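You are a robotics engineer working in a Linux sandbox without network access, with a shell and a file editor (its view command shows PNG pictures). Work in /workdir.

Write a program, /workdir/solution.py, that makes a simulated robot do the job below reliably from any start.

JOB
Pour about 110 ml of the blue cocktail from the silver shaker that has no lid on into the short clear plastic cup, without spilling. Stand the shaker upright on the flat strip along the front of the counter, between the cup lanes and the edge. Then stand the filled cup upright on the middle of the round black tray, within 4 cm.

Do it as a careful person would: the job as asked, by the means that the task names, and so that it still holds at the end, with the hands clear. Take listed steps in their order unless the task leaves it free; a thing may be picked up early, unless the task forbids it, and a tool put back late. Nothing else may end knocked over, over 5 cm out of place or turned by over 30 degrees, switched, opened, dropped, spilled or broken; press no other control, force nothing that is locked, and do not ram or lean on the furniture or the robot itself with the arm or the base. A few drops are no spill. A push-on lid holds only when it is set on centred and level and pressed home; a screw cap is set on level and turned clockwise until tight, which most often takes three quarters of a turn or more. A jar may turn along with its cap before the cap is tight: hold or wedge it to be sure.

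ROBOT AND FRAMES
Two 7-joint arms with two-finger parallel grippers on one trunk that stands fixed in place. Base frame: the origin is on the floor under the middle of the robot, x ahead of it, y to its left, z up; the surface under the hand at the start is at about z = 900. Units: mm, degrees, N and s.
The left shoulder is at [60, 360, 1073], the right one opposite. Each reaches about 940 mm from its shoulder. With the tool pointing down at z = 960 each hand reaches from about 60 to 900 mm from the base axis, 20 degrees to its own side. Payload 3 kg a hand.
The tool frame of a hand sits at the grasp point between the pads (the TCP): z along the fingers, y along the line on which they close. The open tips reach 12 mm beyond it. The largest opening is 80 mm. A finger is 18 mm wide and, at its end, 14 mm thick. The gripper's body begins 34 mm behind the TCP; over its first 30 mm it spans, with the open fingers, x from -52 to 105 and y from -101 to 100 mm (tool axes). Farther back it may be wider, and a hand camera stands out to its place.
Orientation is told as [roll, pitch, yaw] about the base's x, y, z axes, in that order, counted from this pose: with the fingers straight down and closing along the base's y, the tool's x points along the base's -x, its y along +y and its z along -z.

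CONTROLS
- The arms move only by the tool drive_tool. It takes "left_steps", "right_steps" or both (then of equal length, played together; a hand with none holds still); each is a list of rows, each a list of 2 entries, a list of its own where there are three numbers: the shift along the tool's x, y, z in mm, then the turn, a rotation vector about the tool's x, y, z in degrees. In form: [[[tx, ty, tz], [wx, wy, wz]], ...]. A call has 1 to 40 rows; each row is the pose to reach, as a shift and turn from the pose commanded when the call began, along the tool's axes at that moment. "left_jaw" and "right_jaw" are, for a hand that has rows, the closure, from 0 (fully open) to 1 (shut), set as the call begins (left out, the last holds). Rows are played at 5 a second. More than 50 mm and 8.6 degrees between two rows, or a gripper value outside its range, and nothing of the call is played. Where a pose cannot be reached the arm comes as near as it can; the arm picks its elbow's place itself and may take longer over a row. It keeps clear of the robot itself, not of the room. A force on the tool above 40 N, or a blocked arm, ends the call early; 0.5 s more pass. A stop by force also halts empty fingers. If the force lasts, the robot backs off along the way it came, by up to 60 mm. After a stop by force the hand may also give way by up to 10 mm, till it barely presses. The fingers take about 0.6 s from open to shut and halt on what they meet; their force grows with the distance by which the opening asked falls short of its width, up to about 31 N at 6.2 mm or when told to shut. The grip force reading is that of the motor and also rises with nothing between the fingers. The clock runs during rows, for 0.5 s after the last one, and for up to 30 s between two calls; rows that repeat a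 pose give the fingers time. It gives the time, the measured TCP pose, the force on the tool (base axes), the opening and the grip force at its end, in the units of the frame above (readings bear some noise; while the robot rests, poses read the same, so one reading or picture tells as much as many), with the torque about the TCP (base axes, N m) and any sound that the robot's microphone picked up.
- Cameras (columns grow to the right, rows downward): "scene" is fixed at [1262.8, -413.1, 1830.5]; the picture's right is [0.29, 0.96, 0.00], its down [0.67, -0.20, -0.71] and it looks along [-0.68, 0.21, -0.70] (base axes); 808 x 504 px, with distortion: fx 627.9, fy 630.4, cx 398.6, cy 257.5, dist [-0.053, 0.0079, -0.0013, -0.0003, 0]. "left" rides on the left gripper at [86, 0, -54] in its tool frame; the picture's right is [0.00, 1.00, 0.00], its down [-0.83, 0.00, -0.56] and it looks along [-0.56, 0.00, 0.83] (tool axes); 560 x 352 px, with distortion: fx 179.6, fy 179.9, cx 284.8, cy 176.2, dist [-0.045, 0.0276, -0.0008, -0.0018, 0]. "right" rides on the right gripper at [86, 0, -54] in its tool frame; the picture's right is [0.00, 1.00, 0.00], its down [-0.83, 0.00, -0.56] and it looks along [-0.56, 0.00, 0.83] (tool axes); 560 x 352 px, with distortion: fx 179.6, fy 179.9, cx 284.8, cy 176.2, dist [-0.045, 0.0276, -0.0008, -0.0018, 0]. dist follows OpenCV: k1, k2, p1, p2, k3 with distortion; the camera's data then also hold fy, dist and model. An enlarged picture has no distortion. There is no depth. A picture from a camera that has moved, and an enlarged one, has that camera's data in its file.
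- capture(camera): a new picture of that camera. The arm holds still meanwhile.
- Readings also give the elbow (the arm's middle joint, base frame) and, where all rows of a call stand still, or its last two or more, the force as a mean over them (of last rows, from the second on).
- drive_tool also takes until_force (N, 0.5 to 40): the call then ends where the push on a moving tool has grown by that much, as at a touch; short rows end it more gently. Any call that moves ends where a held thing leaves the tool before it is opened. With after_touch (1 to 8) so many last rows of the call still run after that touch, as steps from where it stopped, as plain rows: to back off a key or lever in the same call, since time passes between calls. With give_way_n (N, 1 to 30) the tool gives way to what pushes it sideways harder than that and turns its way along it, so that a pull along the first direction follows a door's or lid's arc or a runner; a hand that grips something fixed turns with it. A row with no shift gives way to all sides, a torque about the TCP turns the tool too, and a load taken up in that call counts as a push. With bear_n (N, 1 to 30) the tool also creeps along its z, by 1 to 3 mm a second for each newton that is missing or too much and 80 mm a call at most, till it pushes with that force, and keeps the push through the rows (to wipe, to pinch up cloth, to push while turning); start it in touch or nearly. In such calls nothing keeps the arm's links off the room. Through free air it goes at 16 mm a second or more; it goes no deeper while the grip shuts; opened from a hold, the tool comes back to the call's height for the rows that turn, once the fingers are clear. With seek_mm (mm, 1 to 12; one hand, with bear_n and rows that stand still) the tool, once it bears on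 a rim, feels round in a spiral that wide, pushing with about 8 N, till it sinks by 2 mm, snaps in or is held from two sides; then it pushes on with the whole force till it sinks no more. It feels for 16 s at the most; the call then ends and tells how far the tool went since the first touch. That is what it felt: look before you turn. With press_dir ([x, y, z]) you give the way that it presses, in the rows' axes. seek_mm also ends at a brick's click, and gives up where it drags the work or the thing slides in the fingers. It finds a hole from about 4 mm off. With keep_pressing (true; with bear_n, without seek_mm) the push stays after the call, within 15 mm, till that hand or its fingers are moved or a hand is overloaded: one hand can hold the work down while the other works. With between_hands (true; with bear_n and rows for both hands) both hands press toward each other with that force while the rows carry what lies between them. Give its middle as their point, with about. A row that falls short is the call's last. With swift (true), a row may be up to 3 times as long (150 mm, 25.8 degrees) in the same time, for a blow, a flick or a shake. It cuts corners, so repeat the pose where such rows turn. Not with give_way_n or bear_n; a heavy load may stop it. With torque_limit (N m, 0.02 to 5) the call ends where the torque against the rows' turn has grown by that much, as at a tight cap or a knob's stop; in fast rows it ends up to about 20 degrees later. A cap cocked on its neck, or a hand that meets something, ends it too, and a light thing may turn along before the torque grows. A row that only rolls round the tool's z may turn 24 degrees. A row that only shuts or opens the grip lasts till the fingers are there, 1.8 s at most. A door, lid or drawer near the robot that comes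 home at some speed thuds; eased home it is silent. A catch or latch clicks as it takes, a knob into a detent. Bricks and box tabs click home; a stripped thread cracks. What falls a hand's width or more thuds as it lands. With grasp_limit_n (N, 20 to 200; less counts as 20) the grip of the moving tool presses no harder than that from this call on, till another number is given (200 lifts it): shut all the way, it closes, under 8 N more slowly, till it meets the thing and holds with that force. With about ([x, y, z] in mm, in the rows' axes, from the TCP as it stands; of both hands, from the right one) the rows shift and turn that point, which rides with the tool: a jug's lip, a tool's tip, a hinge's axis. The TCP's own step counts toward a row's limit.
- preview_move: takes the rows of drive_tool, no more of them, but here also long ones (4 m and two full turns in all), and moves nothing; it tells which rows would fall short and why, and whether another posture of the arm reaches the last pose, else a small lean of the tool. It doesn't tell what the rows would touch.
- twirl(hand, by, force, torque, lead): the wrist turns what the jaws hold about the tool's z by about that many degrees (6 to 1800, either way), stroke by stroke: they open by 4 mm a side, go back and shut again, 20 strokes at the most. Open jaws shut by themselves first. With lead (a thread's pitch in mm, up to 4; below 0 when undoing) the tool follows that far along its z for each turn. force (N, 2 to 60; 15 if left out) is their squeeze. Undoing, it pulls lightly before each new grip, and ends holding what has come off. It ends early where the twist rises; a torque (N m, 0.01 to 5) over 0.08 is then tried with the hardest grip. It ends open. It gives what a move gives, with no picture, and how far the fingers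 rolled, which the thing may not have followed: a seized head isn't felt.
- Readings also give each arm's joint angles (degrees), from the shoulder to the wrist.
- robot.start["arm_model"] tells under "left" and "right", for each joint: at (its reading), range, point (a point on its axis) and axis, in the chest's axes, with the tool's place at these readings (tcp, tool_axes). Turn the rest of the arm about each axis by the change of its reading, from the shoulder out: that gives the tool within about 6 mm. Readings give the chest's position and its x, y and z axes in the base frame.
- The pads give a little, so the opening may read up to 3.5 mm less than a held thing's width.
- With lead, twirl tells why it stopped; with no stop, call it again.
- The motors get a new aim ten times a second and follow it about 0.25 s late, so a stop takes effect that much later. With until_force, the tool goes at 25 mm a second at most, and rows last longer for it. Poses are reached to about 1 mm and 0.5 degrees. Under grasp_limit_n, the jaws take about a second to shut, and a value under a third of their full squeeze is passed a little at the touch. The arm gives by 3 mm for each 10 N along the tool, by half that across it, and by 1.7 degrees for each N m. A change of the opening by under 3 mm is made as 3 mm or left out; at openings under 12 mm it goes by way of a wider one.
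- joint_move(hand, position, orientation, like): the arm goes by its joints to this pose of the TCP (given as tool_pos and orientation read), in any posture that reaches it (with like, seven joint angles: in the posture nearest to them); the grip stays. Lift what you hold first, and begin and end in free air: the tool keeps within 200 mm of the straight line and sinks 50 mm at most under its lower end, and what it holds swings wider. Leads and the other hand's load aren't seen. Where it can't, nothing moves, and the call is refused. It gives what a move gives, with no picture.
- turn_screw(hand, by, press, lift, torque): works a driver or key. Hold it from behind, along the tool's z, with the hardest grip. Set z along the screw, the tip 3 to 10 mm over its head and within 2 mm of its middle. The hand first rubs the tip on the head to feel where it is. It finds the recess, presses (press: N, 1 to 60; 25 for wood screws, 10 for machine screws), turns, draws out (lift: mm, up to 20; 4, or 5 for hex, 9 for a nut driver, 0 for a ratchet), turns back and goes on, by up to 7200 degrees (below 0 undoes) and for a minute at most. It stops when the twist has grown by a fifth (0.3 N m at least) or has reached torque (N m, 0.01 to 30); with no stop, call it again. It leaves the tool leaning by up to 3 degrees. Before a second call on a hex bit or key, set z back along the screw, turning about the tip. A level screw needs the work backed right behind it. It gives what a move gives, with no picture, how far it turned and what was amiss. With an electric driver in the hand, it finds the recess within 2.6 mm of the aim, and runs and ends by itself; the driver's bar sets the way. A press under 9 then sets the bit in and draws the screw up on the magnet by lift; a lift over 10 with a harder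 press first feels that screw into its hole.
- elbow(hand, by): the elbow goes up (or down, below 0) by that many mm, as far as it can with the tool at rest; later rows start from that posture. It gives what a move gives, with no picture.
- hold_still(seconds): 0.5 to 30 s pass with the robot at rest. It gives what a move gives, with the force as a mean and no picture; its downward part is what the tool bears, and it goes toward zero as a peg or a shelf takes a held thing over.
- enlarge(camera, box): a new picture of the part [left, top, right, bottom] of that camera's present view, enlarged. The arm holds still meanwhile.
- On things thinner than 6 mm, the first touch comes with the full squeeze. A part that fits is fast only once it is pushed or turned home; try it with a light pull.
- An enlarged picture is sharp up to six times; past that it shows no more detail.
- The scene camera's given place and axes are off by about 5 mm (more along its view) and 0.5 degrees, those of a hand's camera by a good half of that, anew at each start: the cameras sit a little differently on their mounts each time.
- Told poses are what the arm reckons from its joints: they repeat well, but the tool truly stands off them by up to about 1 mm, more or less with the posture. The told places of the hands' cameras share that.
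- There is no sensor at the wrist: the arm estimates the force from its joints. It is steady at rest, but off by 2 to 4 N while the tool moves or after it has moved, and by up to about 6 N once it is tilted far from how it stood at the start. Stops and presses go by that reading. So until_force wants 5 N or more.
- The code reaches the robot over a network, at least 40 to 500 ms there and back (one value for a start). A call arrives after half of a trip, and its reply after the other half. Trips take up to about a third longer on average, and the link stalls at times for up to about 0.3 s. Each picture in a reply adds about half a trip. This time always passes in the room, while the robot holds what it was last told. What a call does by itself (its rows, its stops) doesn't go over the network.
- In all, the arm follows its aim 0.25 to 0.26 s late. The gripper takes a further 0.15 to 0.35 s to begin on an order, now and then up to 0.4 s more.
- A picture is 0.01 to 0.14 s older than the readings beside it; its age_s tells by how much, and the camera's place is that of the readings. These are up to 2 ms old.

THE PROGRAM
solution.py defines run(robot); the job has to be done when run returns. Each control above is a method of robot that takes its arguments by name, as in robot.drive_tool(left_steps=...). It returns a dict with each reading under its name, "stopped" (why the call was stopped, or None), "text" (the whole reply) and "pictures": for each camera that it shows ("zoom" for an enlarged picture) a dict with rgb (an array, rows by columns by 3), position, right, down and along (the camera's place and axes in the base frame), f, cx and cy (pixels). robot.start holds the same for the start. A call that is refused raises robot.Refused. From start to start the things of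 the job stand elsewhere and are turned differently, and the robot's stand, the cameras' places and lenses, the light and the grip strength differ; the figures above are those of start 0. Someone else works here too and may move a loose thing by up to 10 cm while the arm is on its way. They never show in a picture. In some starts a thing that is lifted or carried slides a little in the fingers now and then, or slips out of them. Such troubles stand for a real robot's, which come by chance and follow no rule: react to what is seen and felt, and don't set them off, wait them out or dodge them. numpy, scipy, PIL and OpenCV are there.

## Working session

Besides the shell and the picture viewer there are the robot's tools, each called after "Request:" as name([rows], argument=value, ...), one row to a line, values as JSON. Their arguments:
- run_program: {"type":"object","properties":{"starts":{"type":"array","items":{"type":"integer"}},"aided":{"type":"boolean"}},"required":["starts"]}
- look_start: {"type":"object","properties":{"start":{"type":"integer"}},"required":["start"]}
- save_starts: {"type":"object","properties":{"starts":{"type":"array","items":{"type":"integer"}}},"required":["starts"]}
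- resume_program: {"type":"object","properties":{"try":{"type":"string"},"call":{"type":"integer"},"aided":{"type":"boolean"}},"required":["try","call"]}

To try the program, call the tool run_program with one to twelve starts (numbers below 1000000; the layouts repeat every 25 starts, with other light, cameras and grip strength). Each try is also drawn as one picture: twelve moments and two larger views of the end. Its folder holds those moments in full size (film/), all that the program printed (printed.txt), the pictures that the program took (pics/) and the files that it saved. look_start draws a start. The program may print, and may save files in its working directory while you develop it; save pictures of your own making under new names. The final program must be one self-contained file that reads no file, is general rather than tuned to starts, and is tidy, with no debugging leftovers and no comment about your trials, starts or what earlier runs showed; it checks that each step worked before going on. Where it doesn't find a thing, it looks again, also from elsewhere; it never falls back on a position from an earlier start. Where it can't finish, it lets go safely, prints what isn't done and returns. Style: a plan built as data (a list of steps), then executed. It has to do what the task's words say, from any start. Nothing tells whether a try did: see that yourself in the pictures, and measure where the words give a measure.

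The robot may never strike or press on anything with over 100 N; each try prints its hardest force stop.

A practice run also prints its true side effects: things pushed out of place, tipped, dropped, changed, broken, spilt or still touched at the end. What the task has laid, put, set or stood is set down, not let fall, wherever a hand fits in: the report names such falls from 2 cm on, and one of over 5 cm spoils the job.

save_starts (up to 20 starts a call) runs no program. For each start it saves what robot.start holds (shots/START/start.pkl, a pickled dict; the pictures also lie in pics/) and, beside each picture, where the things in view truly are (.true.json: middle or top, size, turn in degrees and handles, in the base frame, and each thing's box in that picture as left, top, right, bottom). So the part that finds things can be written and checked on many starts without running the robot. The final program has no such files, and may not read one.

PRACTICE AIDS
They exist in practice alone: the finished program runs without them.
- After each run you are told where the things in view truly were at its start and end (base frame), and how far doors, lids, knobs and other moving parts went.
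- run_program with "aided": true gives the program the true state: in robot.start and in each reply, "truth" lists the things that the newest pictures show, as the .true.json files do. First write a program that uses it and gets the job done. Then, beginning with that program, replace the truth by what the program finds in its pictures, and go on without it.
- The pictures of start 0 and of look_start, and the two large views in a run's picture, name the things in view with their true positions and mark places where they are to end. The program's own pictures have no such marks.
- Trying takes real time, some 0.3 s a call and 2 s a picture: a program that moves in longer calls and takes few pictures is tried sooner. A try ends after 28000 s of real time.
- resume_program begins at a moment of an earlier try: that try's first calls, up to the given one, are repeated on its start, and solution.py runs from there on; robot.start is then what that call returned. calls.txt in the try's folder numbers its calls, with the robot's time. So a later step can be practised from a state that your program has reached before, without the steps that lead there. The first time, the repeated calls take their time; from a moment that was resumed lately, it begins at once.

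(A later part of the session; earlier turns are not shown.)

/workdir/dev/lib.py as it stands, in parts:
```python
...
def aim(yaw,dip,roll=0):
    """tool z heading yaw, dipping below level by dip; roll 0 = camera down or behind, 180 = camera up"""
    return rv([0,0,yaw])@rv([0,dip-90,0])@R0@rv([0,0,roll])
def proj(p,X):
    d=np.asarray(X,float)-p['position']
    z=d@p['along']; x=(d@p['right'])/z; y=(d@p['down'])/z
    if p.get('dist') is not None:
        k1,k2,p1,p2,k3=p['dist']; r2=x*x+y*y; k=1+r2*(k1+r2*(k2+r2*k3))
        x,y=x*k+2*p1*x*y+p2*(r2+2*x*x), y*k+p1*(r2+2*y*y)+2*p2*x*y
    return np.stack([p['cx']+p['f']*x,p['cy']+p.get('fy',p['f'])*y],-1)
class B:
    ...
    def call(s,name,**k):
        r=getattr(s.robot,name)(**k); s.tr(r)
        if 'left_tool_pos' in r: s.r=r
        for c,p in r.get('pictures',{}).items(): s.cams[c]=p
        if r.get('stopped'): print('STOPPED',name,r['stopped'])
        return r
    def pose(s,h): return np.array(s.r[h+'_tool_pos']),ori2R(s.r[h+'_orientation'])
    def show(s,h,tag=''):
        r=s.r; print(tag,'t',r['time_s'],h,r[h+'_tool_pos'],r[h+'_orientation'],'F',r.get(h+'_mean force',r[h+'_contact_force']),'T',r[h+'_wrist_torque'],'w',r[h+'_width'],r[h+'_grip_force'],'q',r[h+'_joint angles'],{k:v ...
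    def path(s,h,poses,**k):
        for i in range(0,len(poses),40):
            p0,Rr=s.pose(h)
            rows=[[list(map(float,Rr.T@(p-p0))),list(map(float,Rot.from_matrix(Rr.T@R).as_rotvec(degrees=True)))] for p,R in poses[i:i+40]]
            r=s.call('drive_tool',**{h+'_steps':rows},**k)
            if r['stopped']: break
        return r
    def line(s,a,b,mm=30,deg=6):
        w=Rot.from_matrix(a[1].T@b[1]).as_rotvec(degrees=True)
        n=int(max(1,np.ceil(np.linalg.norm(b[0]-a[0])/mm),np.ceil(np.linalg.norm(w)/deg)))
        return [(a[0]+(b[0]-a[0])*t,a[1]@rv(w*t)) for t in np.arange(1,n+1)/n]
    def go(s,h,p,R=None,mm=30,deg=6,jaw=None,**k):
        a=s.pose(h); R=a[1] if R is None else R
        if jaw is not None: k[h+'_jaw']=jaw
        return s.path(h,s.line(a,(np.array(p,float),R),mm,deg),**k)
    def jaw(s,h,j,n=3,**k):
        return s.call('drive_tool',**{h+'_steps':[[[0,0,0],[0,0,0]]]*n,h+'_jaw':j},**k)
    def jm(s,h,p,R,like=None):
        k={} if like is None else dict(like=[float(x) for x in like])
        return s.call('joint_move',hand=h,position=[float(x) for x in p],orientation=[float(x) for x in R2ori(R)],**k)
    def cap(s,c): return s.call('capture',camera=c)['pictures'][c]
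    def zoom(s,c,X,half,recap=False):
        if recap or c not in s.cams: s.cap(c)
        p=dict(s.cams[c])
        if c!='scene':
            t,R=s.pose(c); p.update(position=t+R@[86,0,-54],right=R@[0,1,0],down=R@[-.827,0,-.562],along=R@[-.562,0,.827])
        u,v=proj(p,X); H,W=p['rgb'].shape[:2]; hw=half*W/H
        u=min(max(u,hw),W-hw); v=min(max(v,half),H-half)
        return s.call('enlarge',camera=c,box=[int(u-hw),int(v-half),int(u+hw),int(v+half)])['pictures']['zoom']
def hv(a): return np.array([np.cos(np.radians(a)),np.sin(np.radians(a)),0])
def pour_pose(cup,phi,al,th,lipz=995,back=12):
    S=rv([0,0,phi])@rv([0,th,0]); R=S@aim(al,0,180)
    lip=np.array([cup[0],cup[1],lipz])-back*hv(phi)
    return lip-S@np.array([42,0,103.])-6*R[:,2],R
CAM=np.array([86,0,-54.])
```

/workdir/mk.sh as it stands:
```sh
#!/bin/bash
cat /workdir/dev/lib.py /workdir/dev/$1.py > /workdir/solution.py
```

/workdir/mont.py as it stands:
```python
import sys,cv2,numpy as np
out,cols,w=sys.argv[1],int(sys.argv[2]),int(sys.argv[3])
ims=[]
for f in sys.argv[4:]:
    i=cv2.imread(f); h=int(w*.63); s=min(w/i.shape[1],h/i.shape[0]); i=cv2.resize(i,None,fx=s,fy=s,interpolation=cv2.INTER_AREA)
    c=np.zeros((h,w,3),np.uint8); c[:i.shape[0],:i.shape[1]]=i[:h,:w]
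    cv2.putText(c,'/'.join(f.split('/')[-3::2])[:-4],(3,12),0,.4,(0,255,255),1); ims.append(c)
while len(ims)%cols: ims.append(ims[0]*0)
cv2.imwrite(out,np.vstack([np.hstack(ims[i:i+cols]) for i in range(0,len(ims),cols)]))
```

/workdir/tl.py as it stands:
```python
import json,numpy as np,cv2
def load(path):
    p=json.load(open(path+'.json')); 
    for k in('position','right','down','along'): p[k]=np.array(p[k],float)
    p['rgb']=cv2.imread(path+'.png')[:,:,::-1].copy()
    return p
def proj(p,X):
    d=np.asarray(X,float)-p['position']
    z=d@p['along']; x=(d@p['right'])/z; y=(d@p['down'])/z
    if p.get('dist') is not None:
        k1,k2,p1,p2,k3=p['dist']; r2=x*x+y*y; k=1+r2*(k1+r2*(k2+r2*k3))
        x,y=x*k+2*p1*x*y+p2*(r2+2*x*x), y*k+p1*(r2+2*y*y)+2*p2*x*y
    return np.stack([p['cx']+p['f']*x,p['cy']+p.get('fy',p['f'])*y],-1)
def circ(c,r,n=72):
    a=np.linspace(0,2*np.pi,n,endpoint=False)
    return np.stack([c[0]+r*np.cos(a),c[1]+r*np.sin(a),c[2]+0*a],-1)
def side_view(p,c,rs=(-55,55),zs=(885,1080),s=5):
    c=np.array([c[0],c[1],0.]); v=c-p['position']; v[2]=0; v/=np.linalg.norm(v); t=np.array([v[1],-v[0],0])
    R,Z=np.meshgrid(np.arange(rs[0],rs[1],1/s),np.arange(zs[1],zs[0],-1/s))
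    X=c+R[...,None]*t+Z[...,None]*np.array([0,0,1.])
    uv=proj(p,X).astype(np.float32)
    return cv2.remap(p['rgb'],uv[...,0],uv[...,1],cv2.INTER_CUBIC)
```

View /workdir/pics/a.png

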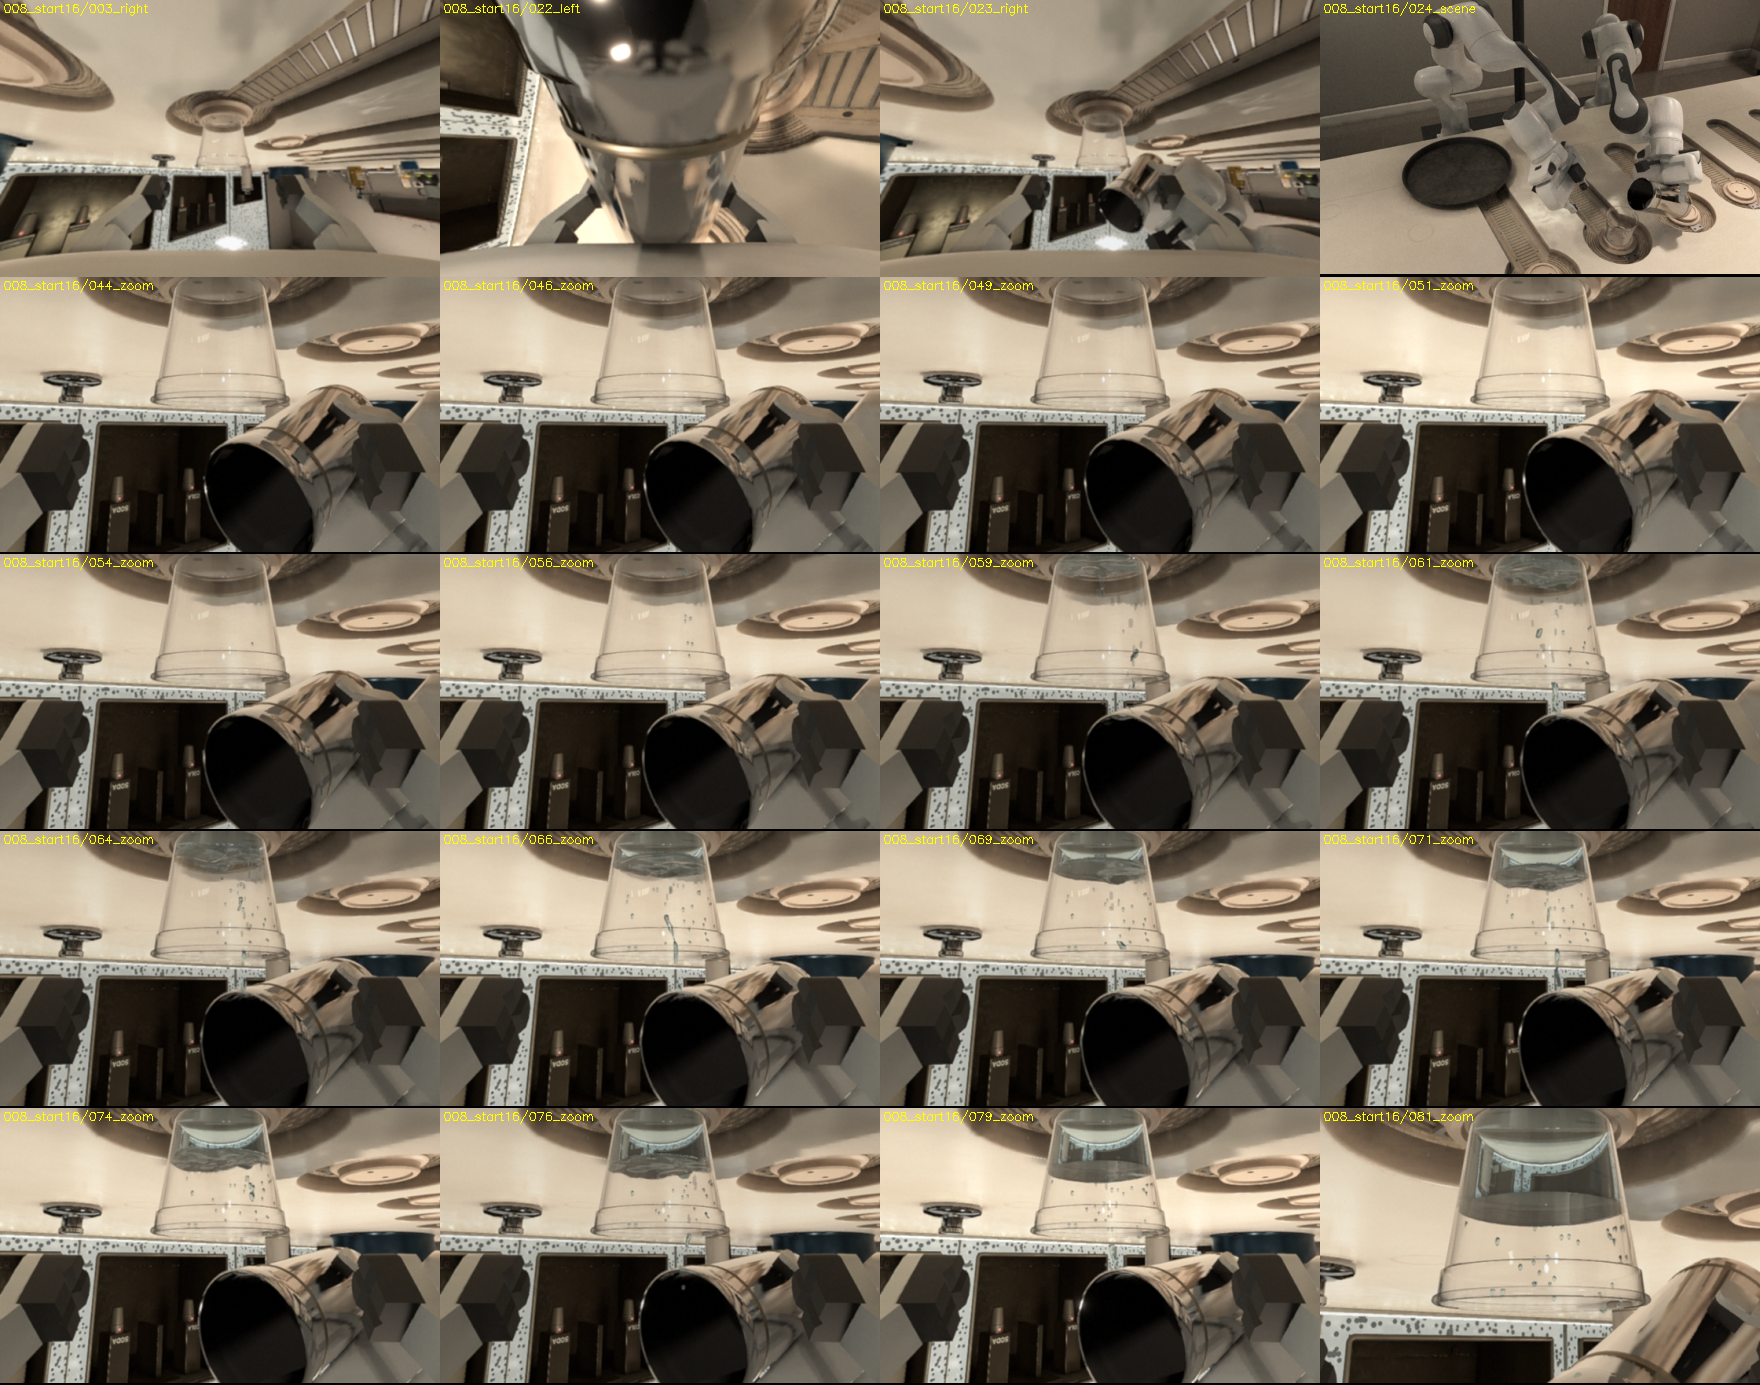

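```bash
cd /workdir; python3 - <<'E'
from tl import *
ims=[]
for n in ('044','066','079','081'):
    p=load(f'runs/008_start16/pics/{n}_zoom'); print(p['rgb'].shape,p['f'],p['position'])
    ims.append(side_view(p,(833.3,-73.6),rs=(-55,55),zs=(870,1000),s=4))
im=np.hstack(ims); f=cv2.GaussianBlur(im.astype(np.float32),(0,0),1)+3
ch=np.log(f[...,2]*f[...,1]/f[...,0]**2)/2; ch=np.clip((ch+.3)*450,0,255).astype(np.uint8)
im=np.vstack([im,np.dstack([ch]*3)])
for y in range(0,520,40): cv2.line(im,(0,y),(12,y),(255,0,0),1)
cv2.imwrite('pics/a.png',im[:,:,::-1])
E
```

```text
(350, 560, 3) 440.5 [ 677.9 -229.2  985.5]
(350, 560, 3) 440.5 [ 678.  -229.2  985.5]
(350, 560, 3) 440.5 [ 677.9 -229.2  985.5]
(350, 560, 3) 692.4 [ 678.1 -229.4  985.4]
```

View /workdir/pics/a.png

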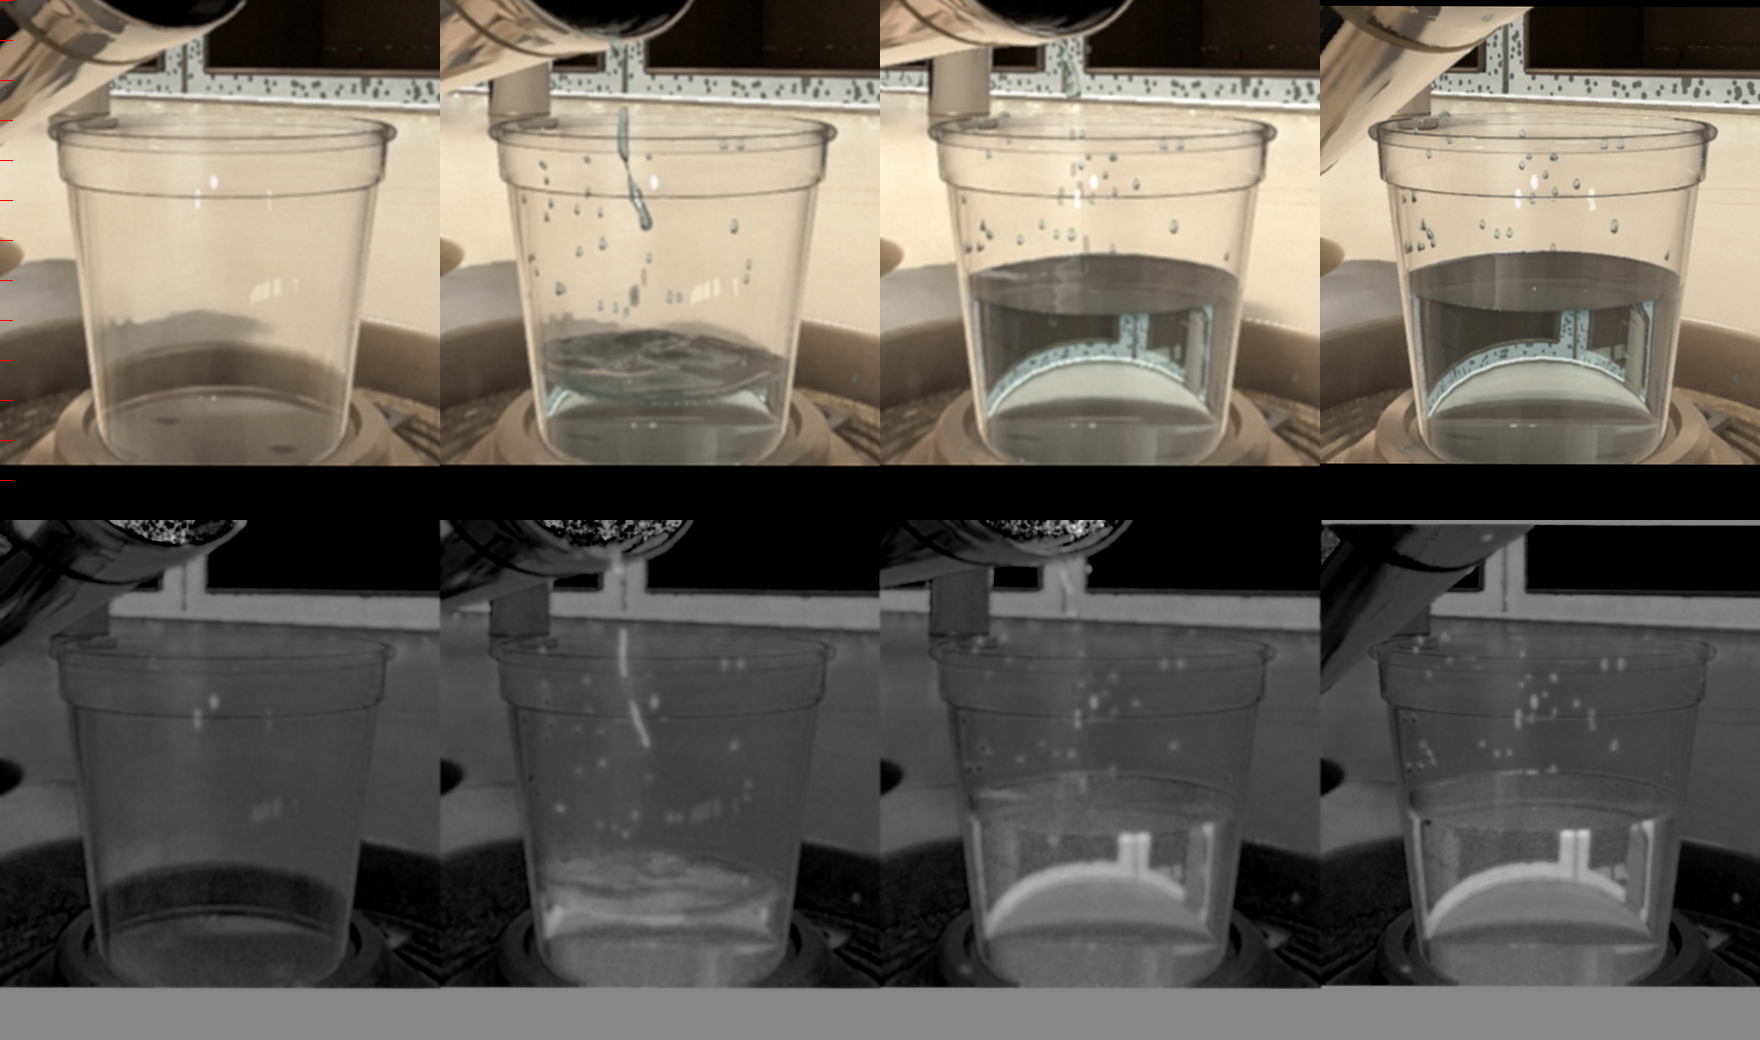

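```bash
cd /workdir; cat > dev/e6.py <<'E'
def run(robot):
    b=B(robot)
    cup=np.array(b.T['plastic cup']['centre']); sh=np.array(b.T['cocktail shaker']['centre'])
    def watch():
        R=aim(45,50); c=np.array([cup[0],cup[1],985])-190*hv(45)
        b.go('right',c-R@CAM+[0,0,60],R); b.go('right',c-R@CAM,R); b.zoom('right',[cup[0],cup[1],935],55)
    Rc=aim(60,8,180); gc=np.array([cup[0],cup[1],949.])-11*hv(60)
    b.jm('right',gc-100*hv(60)+[0,0,170],Rc,like=[45,45,-30,100,110,30,20]); b.show('right')
    b.go('right',gc-60*hv(60),Rc,mm=15); b.go('right',gc-60*hv(60),Rc); b.go('right',gc,Rc,mm=5)
    b.jaw('right',1,8,grasp_limit_n=20); b.go('right',gc+[0,0,12],Rc,mm=3); b.show('right')
    R=aim(-85,0,180); h=R[:,2]; g=np.array([sh[0],sh[1],962.])-6*h
    b.go('left',g-20*h+[0,0,260],aim(-85,40,180))
    b.go('left',g-80*h+[0,0,150],R)
    b.go('left',g-30*h,R,mm=15); b.go('left',g-30*h,R); b.go('left',g,R,mm=4)
    b.jaw('left',1,7,grasp_limit_n=200); b.go('left',g+[0,0,15],R,mm=3)
    def weigh(n=1):
        for i in range(n): b.call('hold_still',seconds=20); print('   weigh',b.r['time_s'],b.r['right_mean force'],b.r['right_tool_pos'])
    p,R=pour_pose(cup,-95,45,0,1110,90)
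    b.go('left',p,R,mm=20,deg=4)
    b.path('left',[pour_pose(cup,-95,45,th,1110-(th/60)*90,90-78*min(1,th/60)) for th in np.arange(3,61,3)]); b.cap('scene'); print(b.T['plastic cup'])
    weigh(3); f0=b.r['right_mean force'][2]
    for th in np.arange(62,92,1.):
        p,R=pour_pose(cup,-95,45,th,max(1006,1020-(th-60)))
        b.path('left',[(p,R)]*3); b.call('hold_still',seconds=3); w=(f0-b.r['right_mean force'][2])/9.81*1000; print(th,round(w))
        if w>100: break
    b.path('left',[pour_pose(cup,-95,45,t,1020) for t in np.arange(th-3,59,-3)])
    weigh(3)
    b.path('left',[pour_pose(cup,-95,45,th,1110-(th/60)*90,90-78*min(1,th/60)) for th in np.arange(57,-1,-3)])
    b.go('right',gc,Rc,mm=3); b.jaw('right',0,6); b.go('right',gc-100*hv(60),Rc,mm=10); b.go('right',gc-100*hv(60)+[0,0,170],Rc)
    b.jm('right',gc-130*hv(45)+[0,0,170],aim(45,50),like=[1,24,17,108,44,18,-69]); watch(); print(b.T['plastic cup'])
E
./mk.sh e6
```

```text
(no output)
```

Request:
run_program(starts=[0,8], aided=true)

```text
start 0: the program ran to its end; ended at 210 s after 40 calls; force stops 0; side effects: shaker is still touched; picture: runs/009_start0/film.png
truly, at the start (base frame, mm): cocktail shaker middle [402.0, 38.0, 983.0], turned 32.0 degrees; plastic cup middle [833.0, -24.0, 933.0], turned -90.0 degrees; counter front strip top [310.0, 350.0, 900.0], turned -90.0 degrees; round tray middle [425.0, -402.0, 912.0], turned 134.0 degrees; fourth cup carrier middle [820.0, 210.0, 886.0], slid to 0.0 (shut 0.0, open 319.0)
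truly, at the end (base frame, mm): cocktail shaker middle [845.0, 108.0, 1024.0], turned 71.0 degrees; plastic cup middle [833.0, -23.0, 933.0], turned -90.0 degrees; counter front strip top [310.0, 350.0, 900.0], turned -90.0 degrees; round tray middle [425.0, -402.0, 912.0], turned 134.0 degrees; fifth cup carrier middle [834.0, -23.0, 886.0], slid to 0.0 (shut 0.0, open 335.0); fourth cup carrier middle [820.0, 210.0, 886.0], slid to 0.0 (shut 0.0, open 319.0); sixth cup carrier middle [875.0, -255.0, 886.0], slid to 0.0 (shut 0.0, open 377.0); third cup carrier middle [819.0, 441.0, 886.0], slid to 0.0 (shut 0.0, open 318.0); shaker lid middle [1248.0, 50.0, 922.0], turned -90.0 degrees
truly, parts that move: fourth cup carrier slides from 0 (shut) to 319 (open) mm: 0 at the start, 0 to 0 on the way, 0 at the end; fifth cup carrier slides from 0 (shut) to 335 (open) mm: 0 at the start, 0 to 0 on the way, 0 at the end; sixth cup carrier slides from 0 (shut) to 377 (open) mm: 0 at the start, 0 to 0 on the way, 0 at the end; third cup carrier slides from 0 (shut) to 318 (open) mm: 0 at the start, 0 to 0 on the way, 0 at the end
 t 3.4 right [777.2, -120.0, 1119.0] [0.3, 82.0, -119.6] F [1.5, 0.7, -1.2] T [0.29, 0.14, 0.39] w 80.1 0.0 q [9.6, 22.5, 1.2, 99.7, 106.4, 51.5, 54.7] {}
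 t 15.3 right [827.1, -33.9, 959.9] [1.0, 82.0, -118.7] F [0.5, 1.6, -0.9] T [0.2, -0.05, 0.07] w 72.5 17.5 q [14.8, 48.1, 3.0, 80.0, 114.7, 48.1, 44.7] {}
{'name': 'plastic cup', 'centre': [833.0, -24.0, 944.0], 'size': [82.0, 80.0, 75.0], 'yaw': -90.0, 'tilt': 0, 'foot_top_z': [906.0, 982.0]}
   weigh 63.9 [-0.15, 0.73, -1.47] [827.1, -33.4, 960.2]
   weigh 84.7 [-0.19, 0.71, -1.43] [827.1, -33.5, 960.2]
   weigh 105.5 [-0.13, 0.71, -1.44] [827.1, -33.4, 960.2]
62.0 44
63.0 46
64.0 98
65.0 101
   weigh 148.0 [-0.23, 0.4, -2.42] [827.1, -33.3, 960.2]
   weigh 168.9 [-0.24, 0.47, -2.43] [827.1, -33.3, 960.2]
   weigh 189.7 [-0.19, 0.51, -2.39] [827.1, -33.3, 960.2]
{'name': 'plastic cup', 'centre': [833.0, -23.0, 933.0], 'size': [82.0, 80.0, 75.0], 'yaw': -90.0, 'tilt': 0, 'foot_top_z': [895.0, 970.0]}

start 8: the program ran to its end; ended at 266 s after 64 calls; force stops 0; side effects: shaker is still touched; picture: runs/009_start8/film.png
truly, at the start (base frame, mm): cocktail shaker middle [346.0, -40.0, 983.0], turned 144.0 degrees; plastic cup middle [833.0, -74.0, 933.0], turned -90.0 degrees; counter front strip top [310.0, 300.0, 900.0], turned -90.0 degrees; round tray middle [394.0, -401.0, 912.0], turned -69.0 degrees; fourth cup carrier middle [820.0, 160.0, 886.0], slid to 0.0 (shut 0.0, open 319.0); sixth cup carrier middle [875.0, -305.0, 886.0], slid to 0.0 (shut 0.0, open 377.0)
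truly, at the end (base frame, mm): cocktail shaker middle [844.0, 58.0, 1028.0], turned 180.0 degrees; plastic cup middle [834.0, -73.0, 933.0], turned -91.0 degrees; counter front strip top [310.0, 300.0, 900.0], turned -90.0 degrees; round tray middle [394.0, -401.0, 912.0], turned -69.0 degrees; fifth cup carrier middle [834.0, -73.0, 886.0], slid to 0.0 (shut 0.0, open 335.0); fourth cup carrier middle [820.0, 160.0, 886.0], slid to 0.0 (shut 0.0, open 319.0); sixth cup carrier middle [875.0, -305.0, 886.0], slid to 0.0 (shut 0.0, open 377.0); third cup carrier middle [819.0, 391.0, 886.0], slid to 0.0 (shut 0.0, open 318.0); shaker lid middle [1248.0, 0.0, 922.0], turned -90.0 degrees
truly, parts that move: fourth cup carrier slides from 0 (shut) to 319 (open) mm: 0 at the start, 0 to 0 on the way, 0 at the end; sixth cup carrier slides from 0 (shut) to 377 (open) mm: 0 at the start, 0 to 0 on the way, 0 at the end; fifth cup carrier slides from 0 (shut) to 335 (open) mm: 0 at the start, 0 to 0 on the way, 0 at the end; third cup carrier slides from 0 (shut) to 318 (open) mm: 0 at the start, 0 to 0 on the way, 0 at the end
 t 3.3 right [777.4, -170.3, 1118.9] [-1.2, 82.1, -121.0] F [-2.6, -0.4, 2.2] T [-0.29, -0.05, -0.14] w 80.0 0.1 q [8.0, 21.4, -3.0, 101.7, 104.3, 57.1, 55.7] {}
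 t 14.6 right [827.6, -82.8, 961.0] [-0.2, 82.1, -120.3] F [-1.5, -0.7, 0.2] T [-0.08, -0.09, -0.18] w 72.5 17.0 q [12.9, 45.6, -0.3, 84.4, 114.4, 52.9, 44.9] {}
{'name': 'plastic cup', 'centre': [834.0, -73.0, 944.0], 'size': [82.0, 80.0, 75.0], 'yaw': -90.0, 'tilt': 0, 'foot_top_z': [906.0, 982.0]}
   weigh 62.8 [-1.72, -0.57, 1.57] [827.8, -83.0, 960.7]
   weigh 83.5 [-1.6, -0.64, 1.62] [827.8, -83.0, 960.7]
   weigh 104.1 [-1.46, -0.61, 1.57] [827.8, -83.0, 960.7]
62.0 3
63.0 4
64.0 35
65.0 41
66.0 42
67.0 43
68.0 71
69.0 69
70.0 27
71.0 30
72.0 23
73.0 20
74.0 25
75.0 77
76.0 90
77.0 110
   weigh 205.3 [-0.92, -0.58, 0.7] [827.8, -83.0, 960.6]
   weigh 225.9 [-0.89, -0.52, 0.57] [827.8, -83.0, 960.6]
   weigh 246.6 [-0.84, -0.45, 0.58] [827.8, -83.0, 960.6]
{'name': 'plastic cup', 'centre': [834.0, -73.0, 933.0], 'size': [82.0, 80.0, 75.0], 'yaw': -91.0, 'tilt': 0, 'foot_top_z': [895.0, 970.0]}
```

```bash
cd /workdir; python3 mont.py pics/a.png 2 600 $(ls runs/009_start{0,8}/pics/*.png | grep -v 000_ | grep -v right)
```

```text
(no output)
```

View /workdir/pics/a.png

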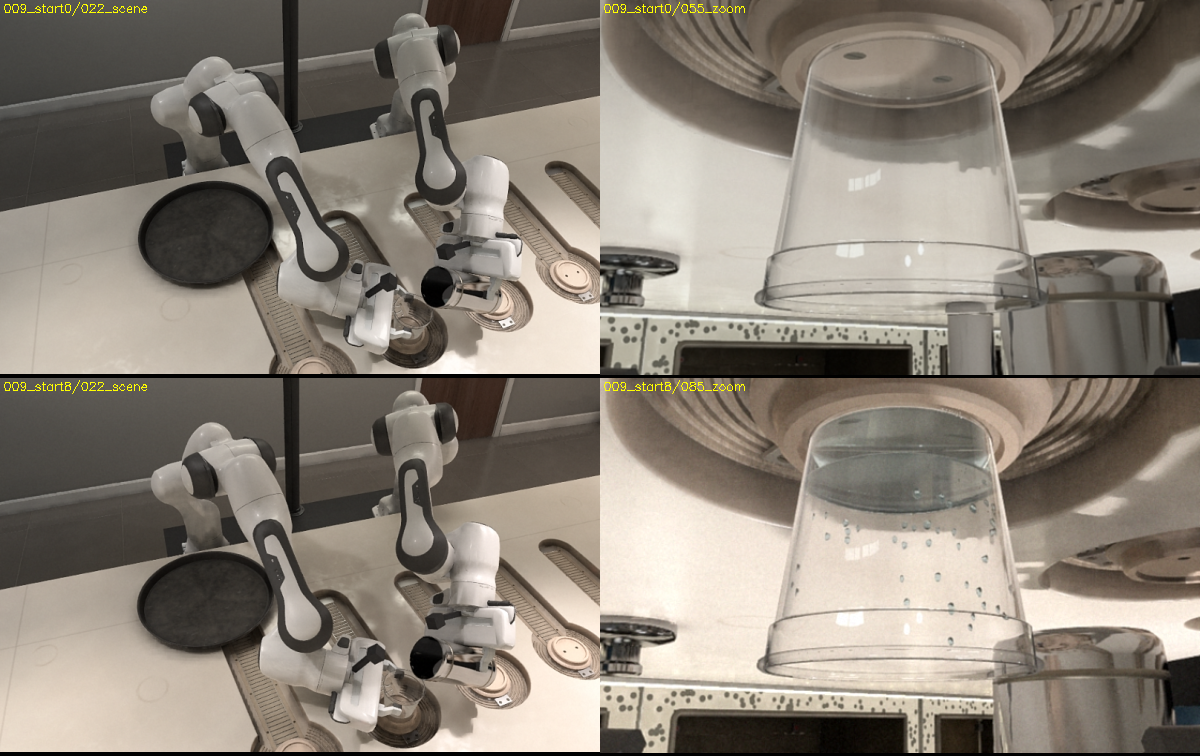

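```bash
cd /workdir; cat >> dev/lib.py <<'E'
from scipy.ndimage import map_coordinates
def logim(p,s=0.8):
    return np.log(cv2.GaussianBlur(p['rgb'].astype(np.float32),(0,0),s)+8)
def samp(im,uv):
    sh=uv.shape[:-1]; u=uv.reshape(-1,2)
    if im.ndim==2: return map_coordinates(im,[u[:,1],u[:,0]],order=1,mode='nearest').reshape(sh)
    return np.stack([samp(im[...,c],uv) for c in range(im.shape[2])],-1)
def rin(h): return 29.3+0.13*h
def vol(h): return np.pi*h*(rin(0)**2+rin(0)*rin(h)+rin(h)**2)/3000
def level_map(p,foot):
    v=foot-p['position']; az=np.arctan2(v[1],v[0])+np.radians(np.linspace(-55,55,45))
    H=np.arange(-6,60,.25); r=rin(H)[:,None]
    X=foot+np.stack([r*np.cos(az),r*np.sin(az),1.5+H[:,None]+0*az],-1)
    return H,samp(logim(p),proj(p,X))
def level(p,ref,foot,dbg=False):
    H,a=level_map(p,foot); _,e=level_map(ref,foot); d=a-e
    d-=np.median(d[H>48].reshape(-1,3),axis=0)
    ch=(d[...,1]+d[...,2])/2-d[...,0]; dark=-d[...,0]
    pc=np.median(ch,1); pd=np.median(dark,1)
    if dbg: return H,pc,pd,d
    s=np.median(np.clip(dark,0,.3)/.3+np.clip(ch,0,.12)/.12,1)/2
    i=np.argmax(np.cumsum(s-.45))
    return vol(max(H[i],0)),H[i]
E
python3 - <<'E'
import sys; sys.path.insert(0,'dev')
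from tl import load
from lib import *
import glob
fs=sorted(glob.glob('runs/008_start16/pics/*zoom.png'))[1:]
ref=load(fs[0][:-4]); foot=np.array([833.3,-73.6,895]); ims=[]
for th,f in zip(list(range(62,84))+[0],fs):
    p=load(f[:-4]); v=level(p,ref,foot); print(th,'%.1f %.2f'%v)
    H,pc,pd,d=level(p,ref,foot,True)
    if th>=72 or th==0:
        ch=(d[...,1]+d[...,2])/2-d[...,0]
        im=np.vstack([np.clip(128-d[::-1,:,0]*200,0,255),np.clip(128+ch[::-1]*600,0,255)]).astype(np.uint8)
        ims.append(np.pad(np.repeat(im,2,1),((0,0),(0,6))))
cv2.imwrite('pics/a.png',np.hstack(ims))
E
```

```text
62 0.0 -6.00
63 0.0 -6.00
64 0.0 -6.00
65 0.0 -6.00
66 0.0 -6.00
67 0.0 -6.00
68 0.0 -6.00
69 0.0 -6.00
70 0.0 -6.00
71 0.0 -6.00
72 0.0 -6.00
73 0.0 -6.00
74 0.0 -6.00
75 0.0 -6.00
76 15.9 5.75
77 33.4 11.75
78 34.9 12.25
79 44.0 15.25
80 61.3 20.75
81 73.5 24.50
82 91.3 29.75
83 102.7 33.00
0 105.3 33.75
```

View /workdir/pics/a.png

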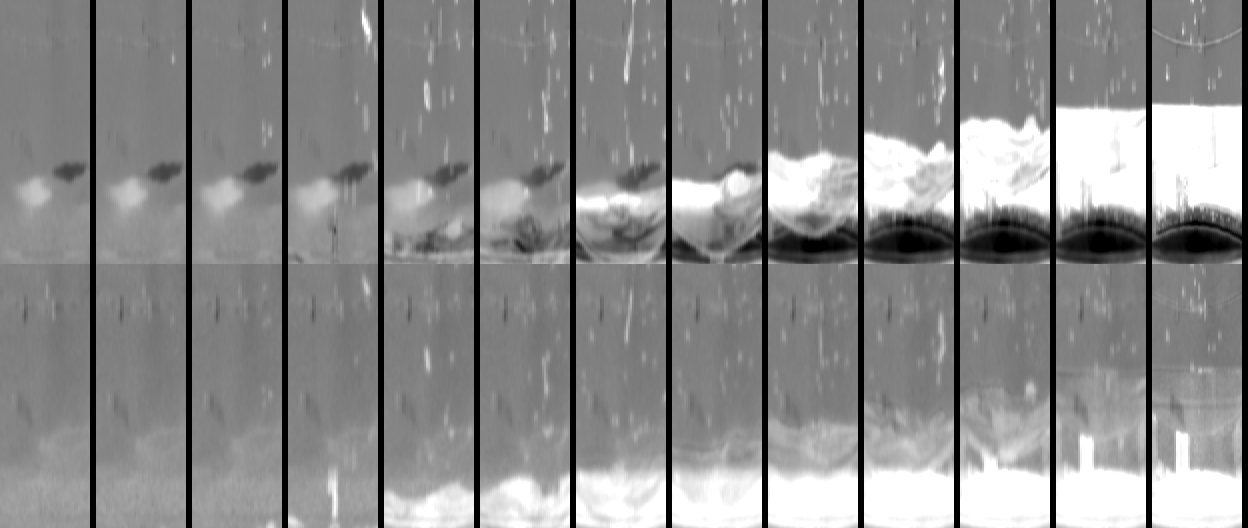

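```bash
cd /workdir; cat > dev/e7.py <<'E'
def run(robot):
    b=B(robot)
    b.go('right',[600,-400,1250],aim(0,90))
    sh=np.array(b.T['cocktail shaker']['centre'])
    R=aim(-95,0,180); h=R[:,2]; g=np.array([sh[0],sh[1],962.])-6*h
    b.go('left',g-20*h+[0,0,260],aim(-95,40,180))
    b.go('left',g-80*h+[0,0,150],R)
    def st(g):
        b.cap('left'); t=b.T['cocktail shaker']; print('   ',(R.T@(np.array(t['centre'])-g))[1:],t['yaw'],t['tilt'],end=''); return np.array(t['centre'])
    for e in [1.5,-2,2.5,-3,4,-5,7]:
        g=np.array([sh[0],sh[1],962])-6*h+e*R[:,1]
        b.go('left',g-40*h,R,mm=15); b.go('left',g-40*h,R); b.go('left',g,R,mm=3)
        print('e',e,'rel %.0f'%((-95-b.T['cocktail shaker']['yaw'])%(360/14)),end=''); st(g)
        b.jaw('left',1,6); print('  w',b.r['left_width'],end=''); st(g)
        b.jaw('left',0,5); b.go('left',g-40*h,R,mm=5); sh=st(g); print()
E
./mk.sh e7
```

```text
(no output)
```

Request:
run_program(starts=[0,8], aided=true)

```text
start 0: the program ran to its end; ended at 105 s after 66 calls; force stops 0; side effects: none; picture: runs/010_start0/film.png
truly, at the start (base frame, mm): cocktail shaker middle [402.0, 38.0, 983.0], turned 32.0 degrees; plastic cup middle [833.0, -24.0, 933.0], turned -90.0 degrees; counter front strip top [310.0, 350.0, 900.0], turned -90.0 degrees; round tray middle [425.0, -402.0, 912.0], turned 134.0 degrees; fourth cup carrier middle [820.0, 210.0, 886.0], slid to 0.0 (shut 0.0, open 319.0)
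truly, at the end (base frame, mm): cocktail shaker middle [392.0, 9.0, 983.0], turned 18.0 degrees; plastic cup middle [833.0, -24.0, 933.0], turned -90.0 degrees; round tray middle [425.0, -402.0, 912.0], turned 134.0 degrees
truly, parts that move: fourth cup carrier slides from 0 (shut) to 319 (open) mm: 0 at the start, 0 to 0 on the way, 0 at the end; fifth cup carrier slides from 0 (shut) to 335 (open) mm: 0 at the start, 0 to 0 on the way, 0 at the end
e 1.5 rel 4    [-0.59  7.08] 30.0 0  w 76.4    [0.41 7.17] 30.0 0    [0.41 7.17] 30.0 0
e -2 rel 3    [1.91 7.  ] 31.0 0  w 76.2    [0.92 6.91] 31.0 0    [0.92 6.91] 31.0 0
e 2.5 rel 9    [-0.86 10.16] 25.0 0  w 77.2    [ 0.14 10.25] 25.0 0    [ 0.14 10.25] 25.0 0
e -3 rel 5    [1.74 8.9 ] 29.0 0  w 76.2    [0.66 9.81] 30.0 0    [0.66 9.81] 30.0 0
e 4 rel 14    [-0.54 12.33] 20.0 0  w 77.2    [-0.54 12.33] 20.0 0    [-0.54 12.33] 20.0 0
e -5 rel 7    [ 2.48 11.8 ] 27.0 0  w 76.4    [ 1.49 11.72] 28.0 0    [ 1.49 11.72] 28.0 0
e 7 rel 16    [-1.63 13.5 ] 18.0 0  w 76.7    [-0.64 13.58] 18.0 0    [-0.64 13.58] 18.0 0

start 8: the program ran to its end; ended at 95 s after 66 calls; force stops 0; side effects: none; picture: runs/010_start8/film.png
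truly, at the start (base frame, mm): cocktail shaker middle [346.0, -40.0, 983.0], turned 144.0 degrees; plastic cup middle [833.0, -74.0, 933.0], turned -90.0 degrees; counter front strip top [310.0, 300.0, 900.0], turned -90.0 degrees; round tray middle [394.0, -401.0, 912.0], turned -69.0 degrees; fourth cup carrier middle [820.0, 160.0, 886.0], slid to 0.0 (shut 0.0, open 319.0); sixth cup carrier middle [875.0, -305.0, 886.0], slid to 0.0 (shut 0.0, open 377.0)
truly, at the end (base frame, mm): cocktail shaker middle [339.0, -71.0, 983.0], turned 141.0 degrees; plastic cup middle [833.0, -74.0, 933.0], turned -90.0 degrees; round tray middle [394.0, -401.0, 912.0], turned -69.0 degrees
truly, parts that move: fourth cup carrier slides from 0 (shut) to 319 (open) mm: 0 at the start, 0 to 0 on the way, 0 at the end; sixth cup carrier slides from 0 (shut) to 377 (open) mm: 0 at the start, 0 to 0 on the way, 0 at the end
e 1.5 rel 19    [-1.59  7.  ] 143.0 0  w 77.3    [-0.59  7.08] 143.0 0    [-0.59  7.08] 143.0 0
e -2 rel 12    [0.66 9.9 ] 150.0 0  w 77.7    [-0.34  9.81] 150.0 0    [-0.34  9.81] 150.0 0
e 2.5 rel 17    [-1.68  8.08] 145.0 0  w 77.5    [-0.68  8.17] 145.0 0    [-0.68  8.17] 145.0 0
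e -3 rel 12    [0.75 8.81] 150.0 0  w 77.5    [-0.34  9.72] 150.0 0    [-0.34  9.72] 150.0 0
e 4 rel 18    [-0.28  9.34] 144.0 0  w 77.0    [0.72 9.42] 144.0 0    [0.72 9.42] 144.0 0
e -5 rel 9    [ 1.4  12.71] 153.0 0  w 76.8    [ 0.41 12.62] 153.0 0    [ 0.41 12.62] 153.0 0
e 7 rel 21    [-0.9  16.57] 141.0 0  w 75.9    [ 0.1  16.66] 141.0 0    [ 0.1  16.66] 141.0 0
```

```bash
cd /workdir; cat >> dev/lib.py <<'E'
class C(B):
    def __init__(s,robot):
        B.__init__(s,robot); s.cmd={h:s.pose(h) for h in('left','right')}; s.log=[]
    def rows(s,h,poses):
        p0,Rr=s.cmd[h]
        return [[list(map(float,Rr.T@(p-p0))),list(map(float,Rot.from_matrix(Rr.T@R).as_rotvec(degrees=True)))] for p,R in poses]
    def path(s,h,poses,**k):
        for i in range(0,len(poses),40):
            part=poses[i:i+40]
            r=s.call('drive_tool',**{h+'_steps':s.rows(h,part)},**k)
            p,R=s.pose(h); e=np.linalg.norm(p-part[-1][0]); a=np.degrees(Rot.from_matrix(R.T@part[-1][1]).magnitude())
            s.cmd[h]=part[-1]
            if r['stopped'] or e>4 or a>2.5:
                s.cmd[h]=(p,R); print('OFF',h,'%.1f %.1f'%(e,a),part[-1][0]); s.show(h)
                if r['stopped']: break
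        return r
    def go(s,h,p,R=None,mm=30,deg=6,jaw=None,**k):
        a=s.cmd[h]; R=a[1] if R is None else R
        if jaw is not None: k[h+'_jaw']=jaw
        return s.path(h,s.line(a,(np.array(p,float),R),mm,deg),**k)
    def keep(s,tag,p):
        s.log.append(dict(tag=tag,pic=p,T=json.loads(json.dumps(s.T)),r={k:v for k,v in s.r.items() if k not in('pictures','text','truth')})); return p
    def dump(s): pickle.dump(s.log,open('log.pkl','wb'))
    def q(s,h,tag): print(tag,'t%.0f'%s.r['time_s'],np.round(s.r[h+'_joint angles']).astype(int),'w',s.r[h+'_width'])
def azim(v): return np.degrees(np.arctan2(v[1],v[0]))
def side_heading(p):
    v=np.array(p[:2])-[60,360]; rho=np.linalg.norm(v)
    return azim(v)-max(50,np.degrees(np.arccos(np.clip((rho**2+213**2-370**2)/(2*rho*213),-1,1))))
def campose(c,R): return np.array(c,float)-R@CAM,R
def at(p,z): return np.array([p[0],p[1],z],float)
E
cat > dev/e8.py <<'E'
def run(robot):
    b=C(robot)
    try: job(b)
    finally: b.dump()
def job(b):
    T=lambda n: np.array(b.T[n]['centre'])
    def inhand(tag,h,n):
        b.keep(tag,b.cap(h)); t=b.T[n]; p,R=b.pose(h); print('   ',tag,(R.T@(np.array(t['centre'])-p)).round(1),t['tilt'],b.r[h+'_width'])
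    b.go('right',*campose([560,-230,1300],aim(15,70))); b.go('right',*campose([560,-170,1100],aim(15,70))); b.q('right','cupview')
    p=b.cap('right'); b.keep('cup_far',p)
    b.keep('cup_far_zoom',b.call('enlarge',camera='right',box=[140,60,420,236])['pictures']['zoom'])
    cup=T('plastic cup')
    b.go('right',*campose(at(cup,1085)-190*hv(45),aim(45,50))); b.keep('cup_high',b.zoom('right',at(cup,935),55))
    b.go('right',*campose(at(cup,985)-190*hv(45),aim(45,50))); b.q('right','watch')
    b.keep('cup_watch',b.zoom('right',at(cup,935),55))
    b.go('left',*campose([370,40,1340],aim(-115,54,180))); b.q('left','survey'); b.keep('survey',b.cap('left'))
    for i in range(4):
        sh=T('cocktail shaker'); yaw=side_heading(sh); h=hv(yaw); R=aim(yaw,0,180)
        b.go('left',*campose(at(sh,1250)-70*h,aim(yaw,25,180))); b.q('left','above'); b.keep('above',b.zoom('left',at(sh,1065),70))
        if np.linalg.norm(T('cocktail shaker')-sh)>4: print('MOVED above',T('cocktail shaker')-sh); continue
        b.go('left',at(sh,1110)-90*h,R); b.go('left',at(sh,962)-90*h,R,mm=20); b.q('left','low'); b.keep('low90',b.cap('left'))
        if np.linalg.norm(T('cocktail shaker')-sh)>4: print('MOVED low',T('cocktail shaker')-sh); b.go('left',at(sh,1150)-90*h,R); continue
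        b.go('left',at(sh,962)-45*h,R,mm=10); b.keep('low45',b.cap('left'))
        if np.linalg.norm(T('cocktail shaker')-sh)>4: print('MOVED low45',T('cocktail shaker')-sh); b.go('left',at(sh,962)-90*h,R); b.go('left',at(sh,1150)-90*h,R); continue
        g=at(sh,962)-3*h
        b.go('left',g,R,mm=4); b.jaw('left',1,6); b.q('left','grasp'); inhand('grasp','left','cocktail shaker')
        b.go('left',g+[0,0,45],R,mm=5); inhand('lifted','left','cocktail shaker')
        if b.r['left_width']>70: break
        print('LOST'); b.jaw('left',0,5); b.go('left',g+[0,0,45]-90*h,R,mm=10); b.go('left',at(sh,1150)-90*h,R); b.cap('left')
    PHI,AL=-95,48
    def pp(th): return pour_pose(cup,PHI,AL,th,max(993,925+165*np.cos(np.radians(th))),12+70*max(0,1-th/45))
    b.go('left',*pp(0),mm=20,deg=4); b.q('left','carried'); inhand('carried','left','cocktail shaker')
    b.path('left',[pp(th) for th in np.arange(3,61,3)]); b.q('left','tilt60'); inhand('tilted','left','cocktail shaker')
    b.keep('mouth',b.zoom('right',at(cup,1000),100))
    foot=at(T('plastic cup'),895); ref=b.keep('ref',b.zoom('right',at(cup,935),55)); th=60; v=0
    for i in range(30):
        d=3 if v<4 and th<68 else 2 if v<4 else np.clip((110-v)/16*.45,.2,2)
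        b.path('left',[pp(th+d*t) for t in(1/3,2/3,1,1,1,1)]); th+=d
        p=b.keep('pour %.2f'%th,b.zoom('right',at(cup,935),55)); v=level(p,ref,foot)[0]; print('(%.1f %.0f)'%(th,v),end='')
        if v>104 or th>95: break
    print(); b.q('left','end'); inhand('poured','left','cocktail shaker')
    b.path('left',[pp(t) for t in np.r_[np.arange(th-2,0,-3),0]])
    p=b.keep('calm',b.zoom('right',at(cup,935),55)); print('calm',level(p,ref,foot))
    tray=T('round tray'); edge=b.T['counter front strip']['top'][0]
    spot=np.array([edge,max(20,tray[1]+300),962]); yaw=side_heading(spot); h=hv(yaw); R=aim(yaw,0,180); g=spot-5*h
    b.go('left',g+[0,0,45],R,mm=20,deg=4); b.q('left','back'); inhand('back','left','cocktail shaker')
    b.go('left',g-[0,0,8],R,mm=4,until_force=7); b.show('left','down'); inhand('down','left','cocktail shaker')
    b.jaw('left',0,5); b.go('left',b.cmd['left'][0]-85*h,R,mm=8); b.go('left',at(spot,1110)-90*h,R)
    b.go('left',*campose(at(spot,1250)-70*h,aim(yaw,25,180))); b.keep('placed',b.cap('left'))
    yaw=azim(cup[:2]-[60,-360]); h=hv(yaw); R=aim(yaw,68)
    b.go('right',at(cup,1030)-110*h,R); b.go('right',at(cup,948)-75*h,R,mm=15); b.keep('cup_pre',b.zoom('right',at(cup,935),80))
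    c2=T('plastic cup')
    if np.linalg.norm(c2-cup)>3: print('MOVED cup',c2-cup)
    g=at(c2,948); b.go('right',g,R,mm=5); b.jaw('right',1,8,grasp_limit_n=20); b.q('right','cup'); inhand('cupgrasp','right','plastic cup')
    b.go('right',g+[0,0,55],R,mm=5); inhand('cuplift','right','plastic cup')
    tray=T('round tray'); yaw=azim(tray[:2]-[60,-360])+100; h=hv(yaw); R=aim(yaw,68)
    b.go('right',at(tray,1003),R,mm=15,deg=3); b.q('right','tray'); inhand('overtray','right','plastic cup')
    b.keep('trayleft',b.cap('left'))
    if np.linalg.norm(T('round tray')-tray)>3: print('MOVED tray',T('round tray')-tray); tray=T('round tray'); b.go('right',at(tray,1003),R,mm=10)
    b.go('right',at(tray,952),R,mm=4,until_force=6); b.show('right','down'); inhand('cupdown','right','plastic cup')
    b.jaw('right',0,5); b.go('right',b.cmd['right'][0]-75*h,R,mm=6); b.keep('cup_post',b.zoom('right',at(tray,945),80)); b.go('right',at(tray,1150)-90*h,R); b.q('right','out'); b.keep('final',b.cap('right'))
E
./mk.sh e8
```

```text
(no output)
```

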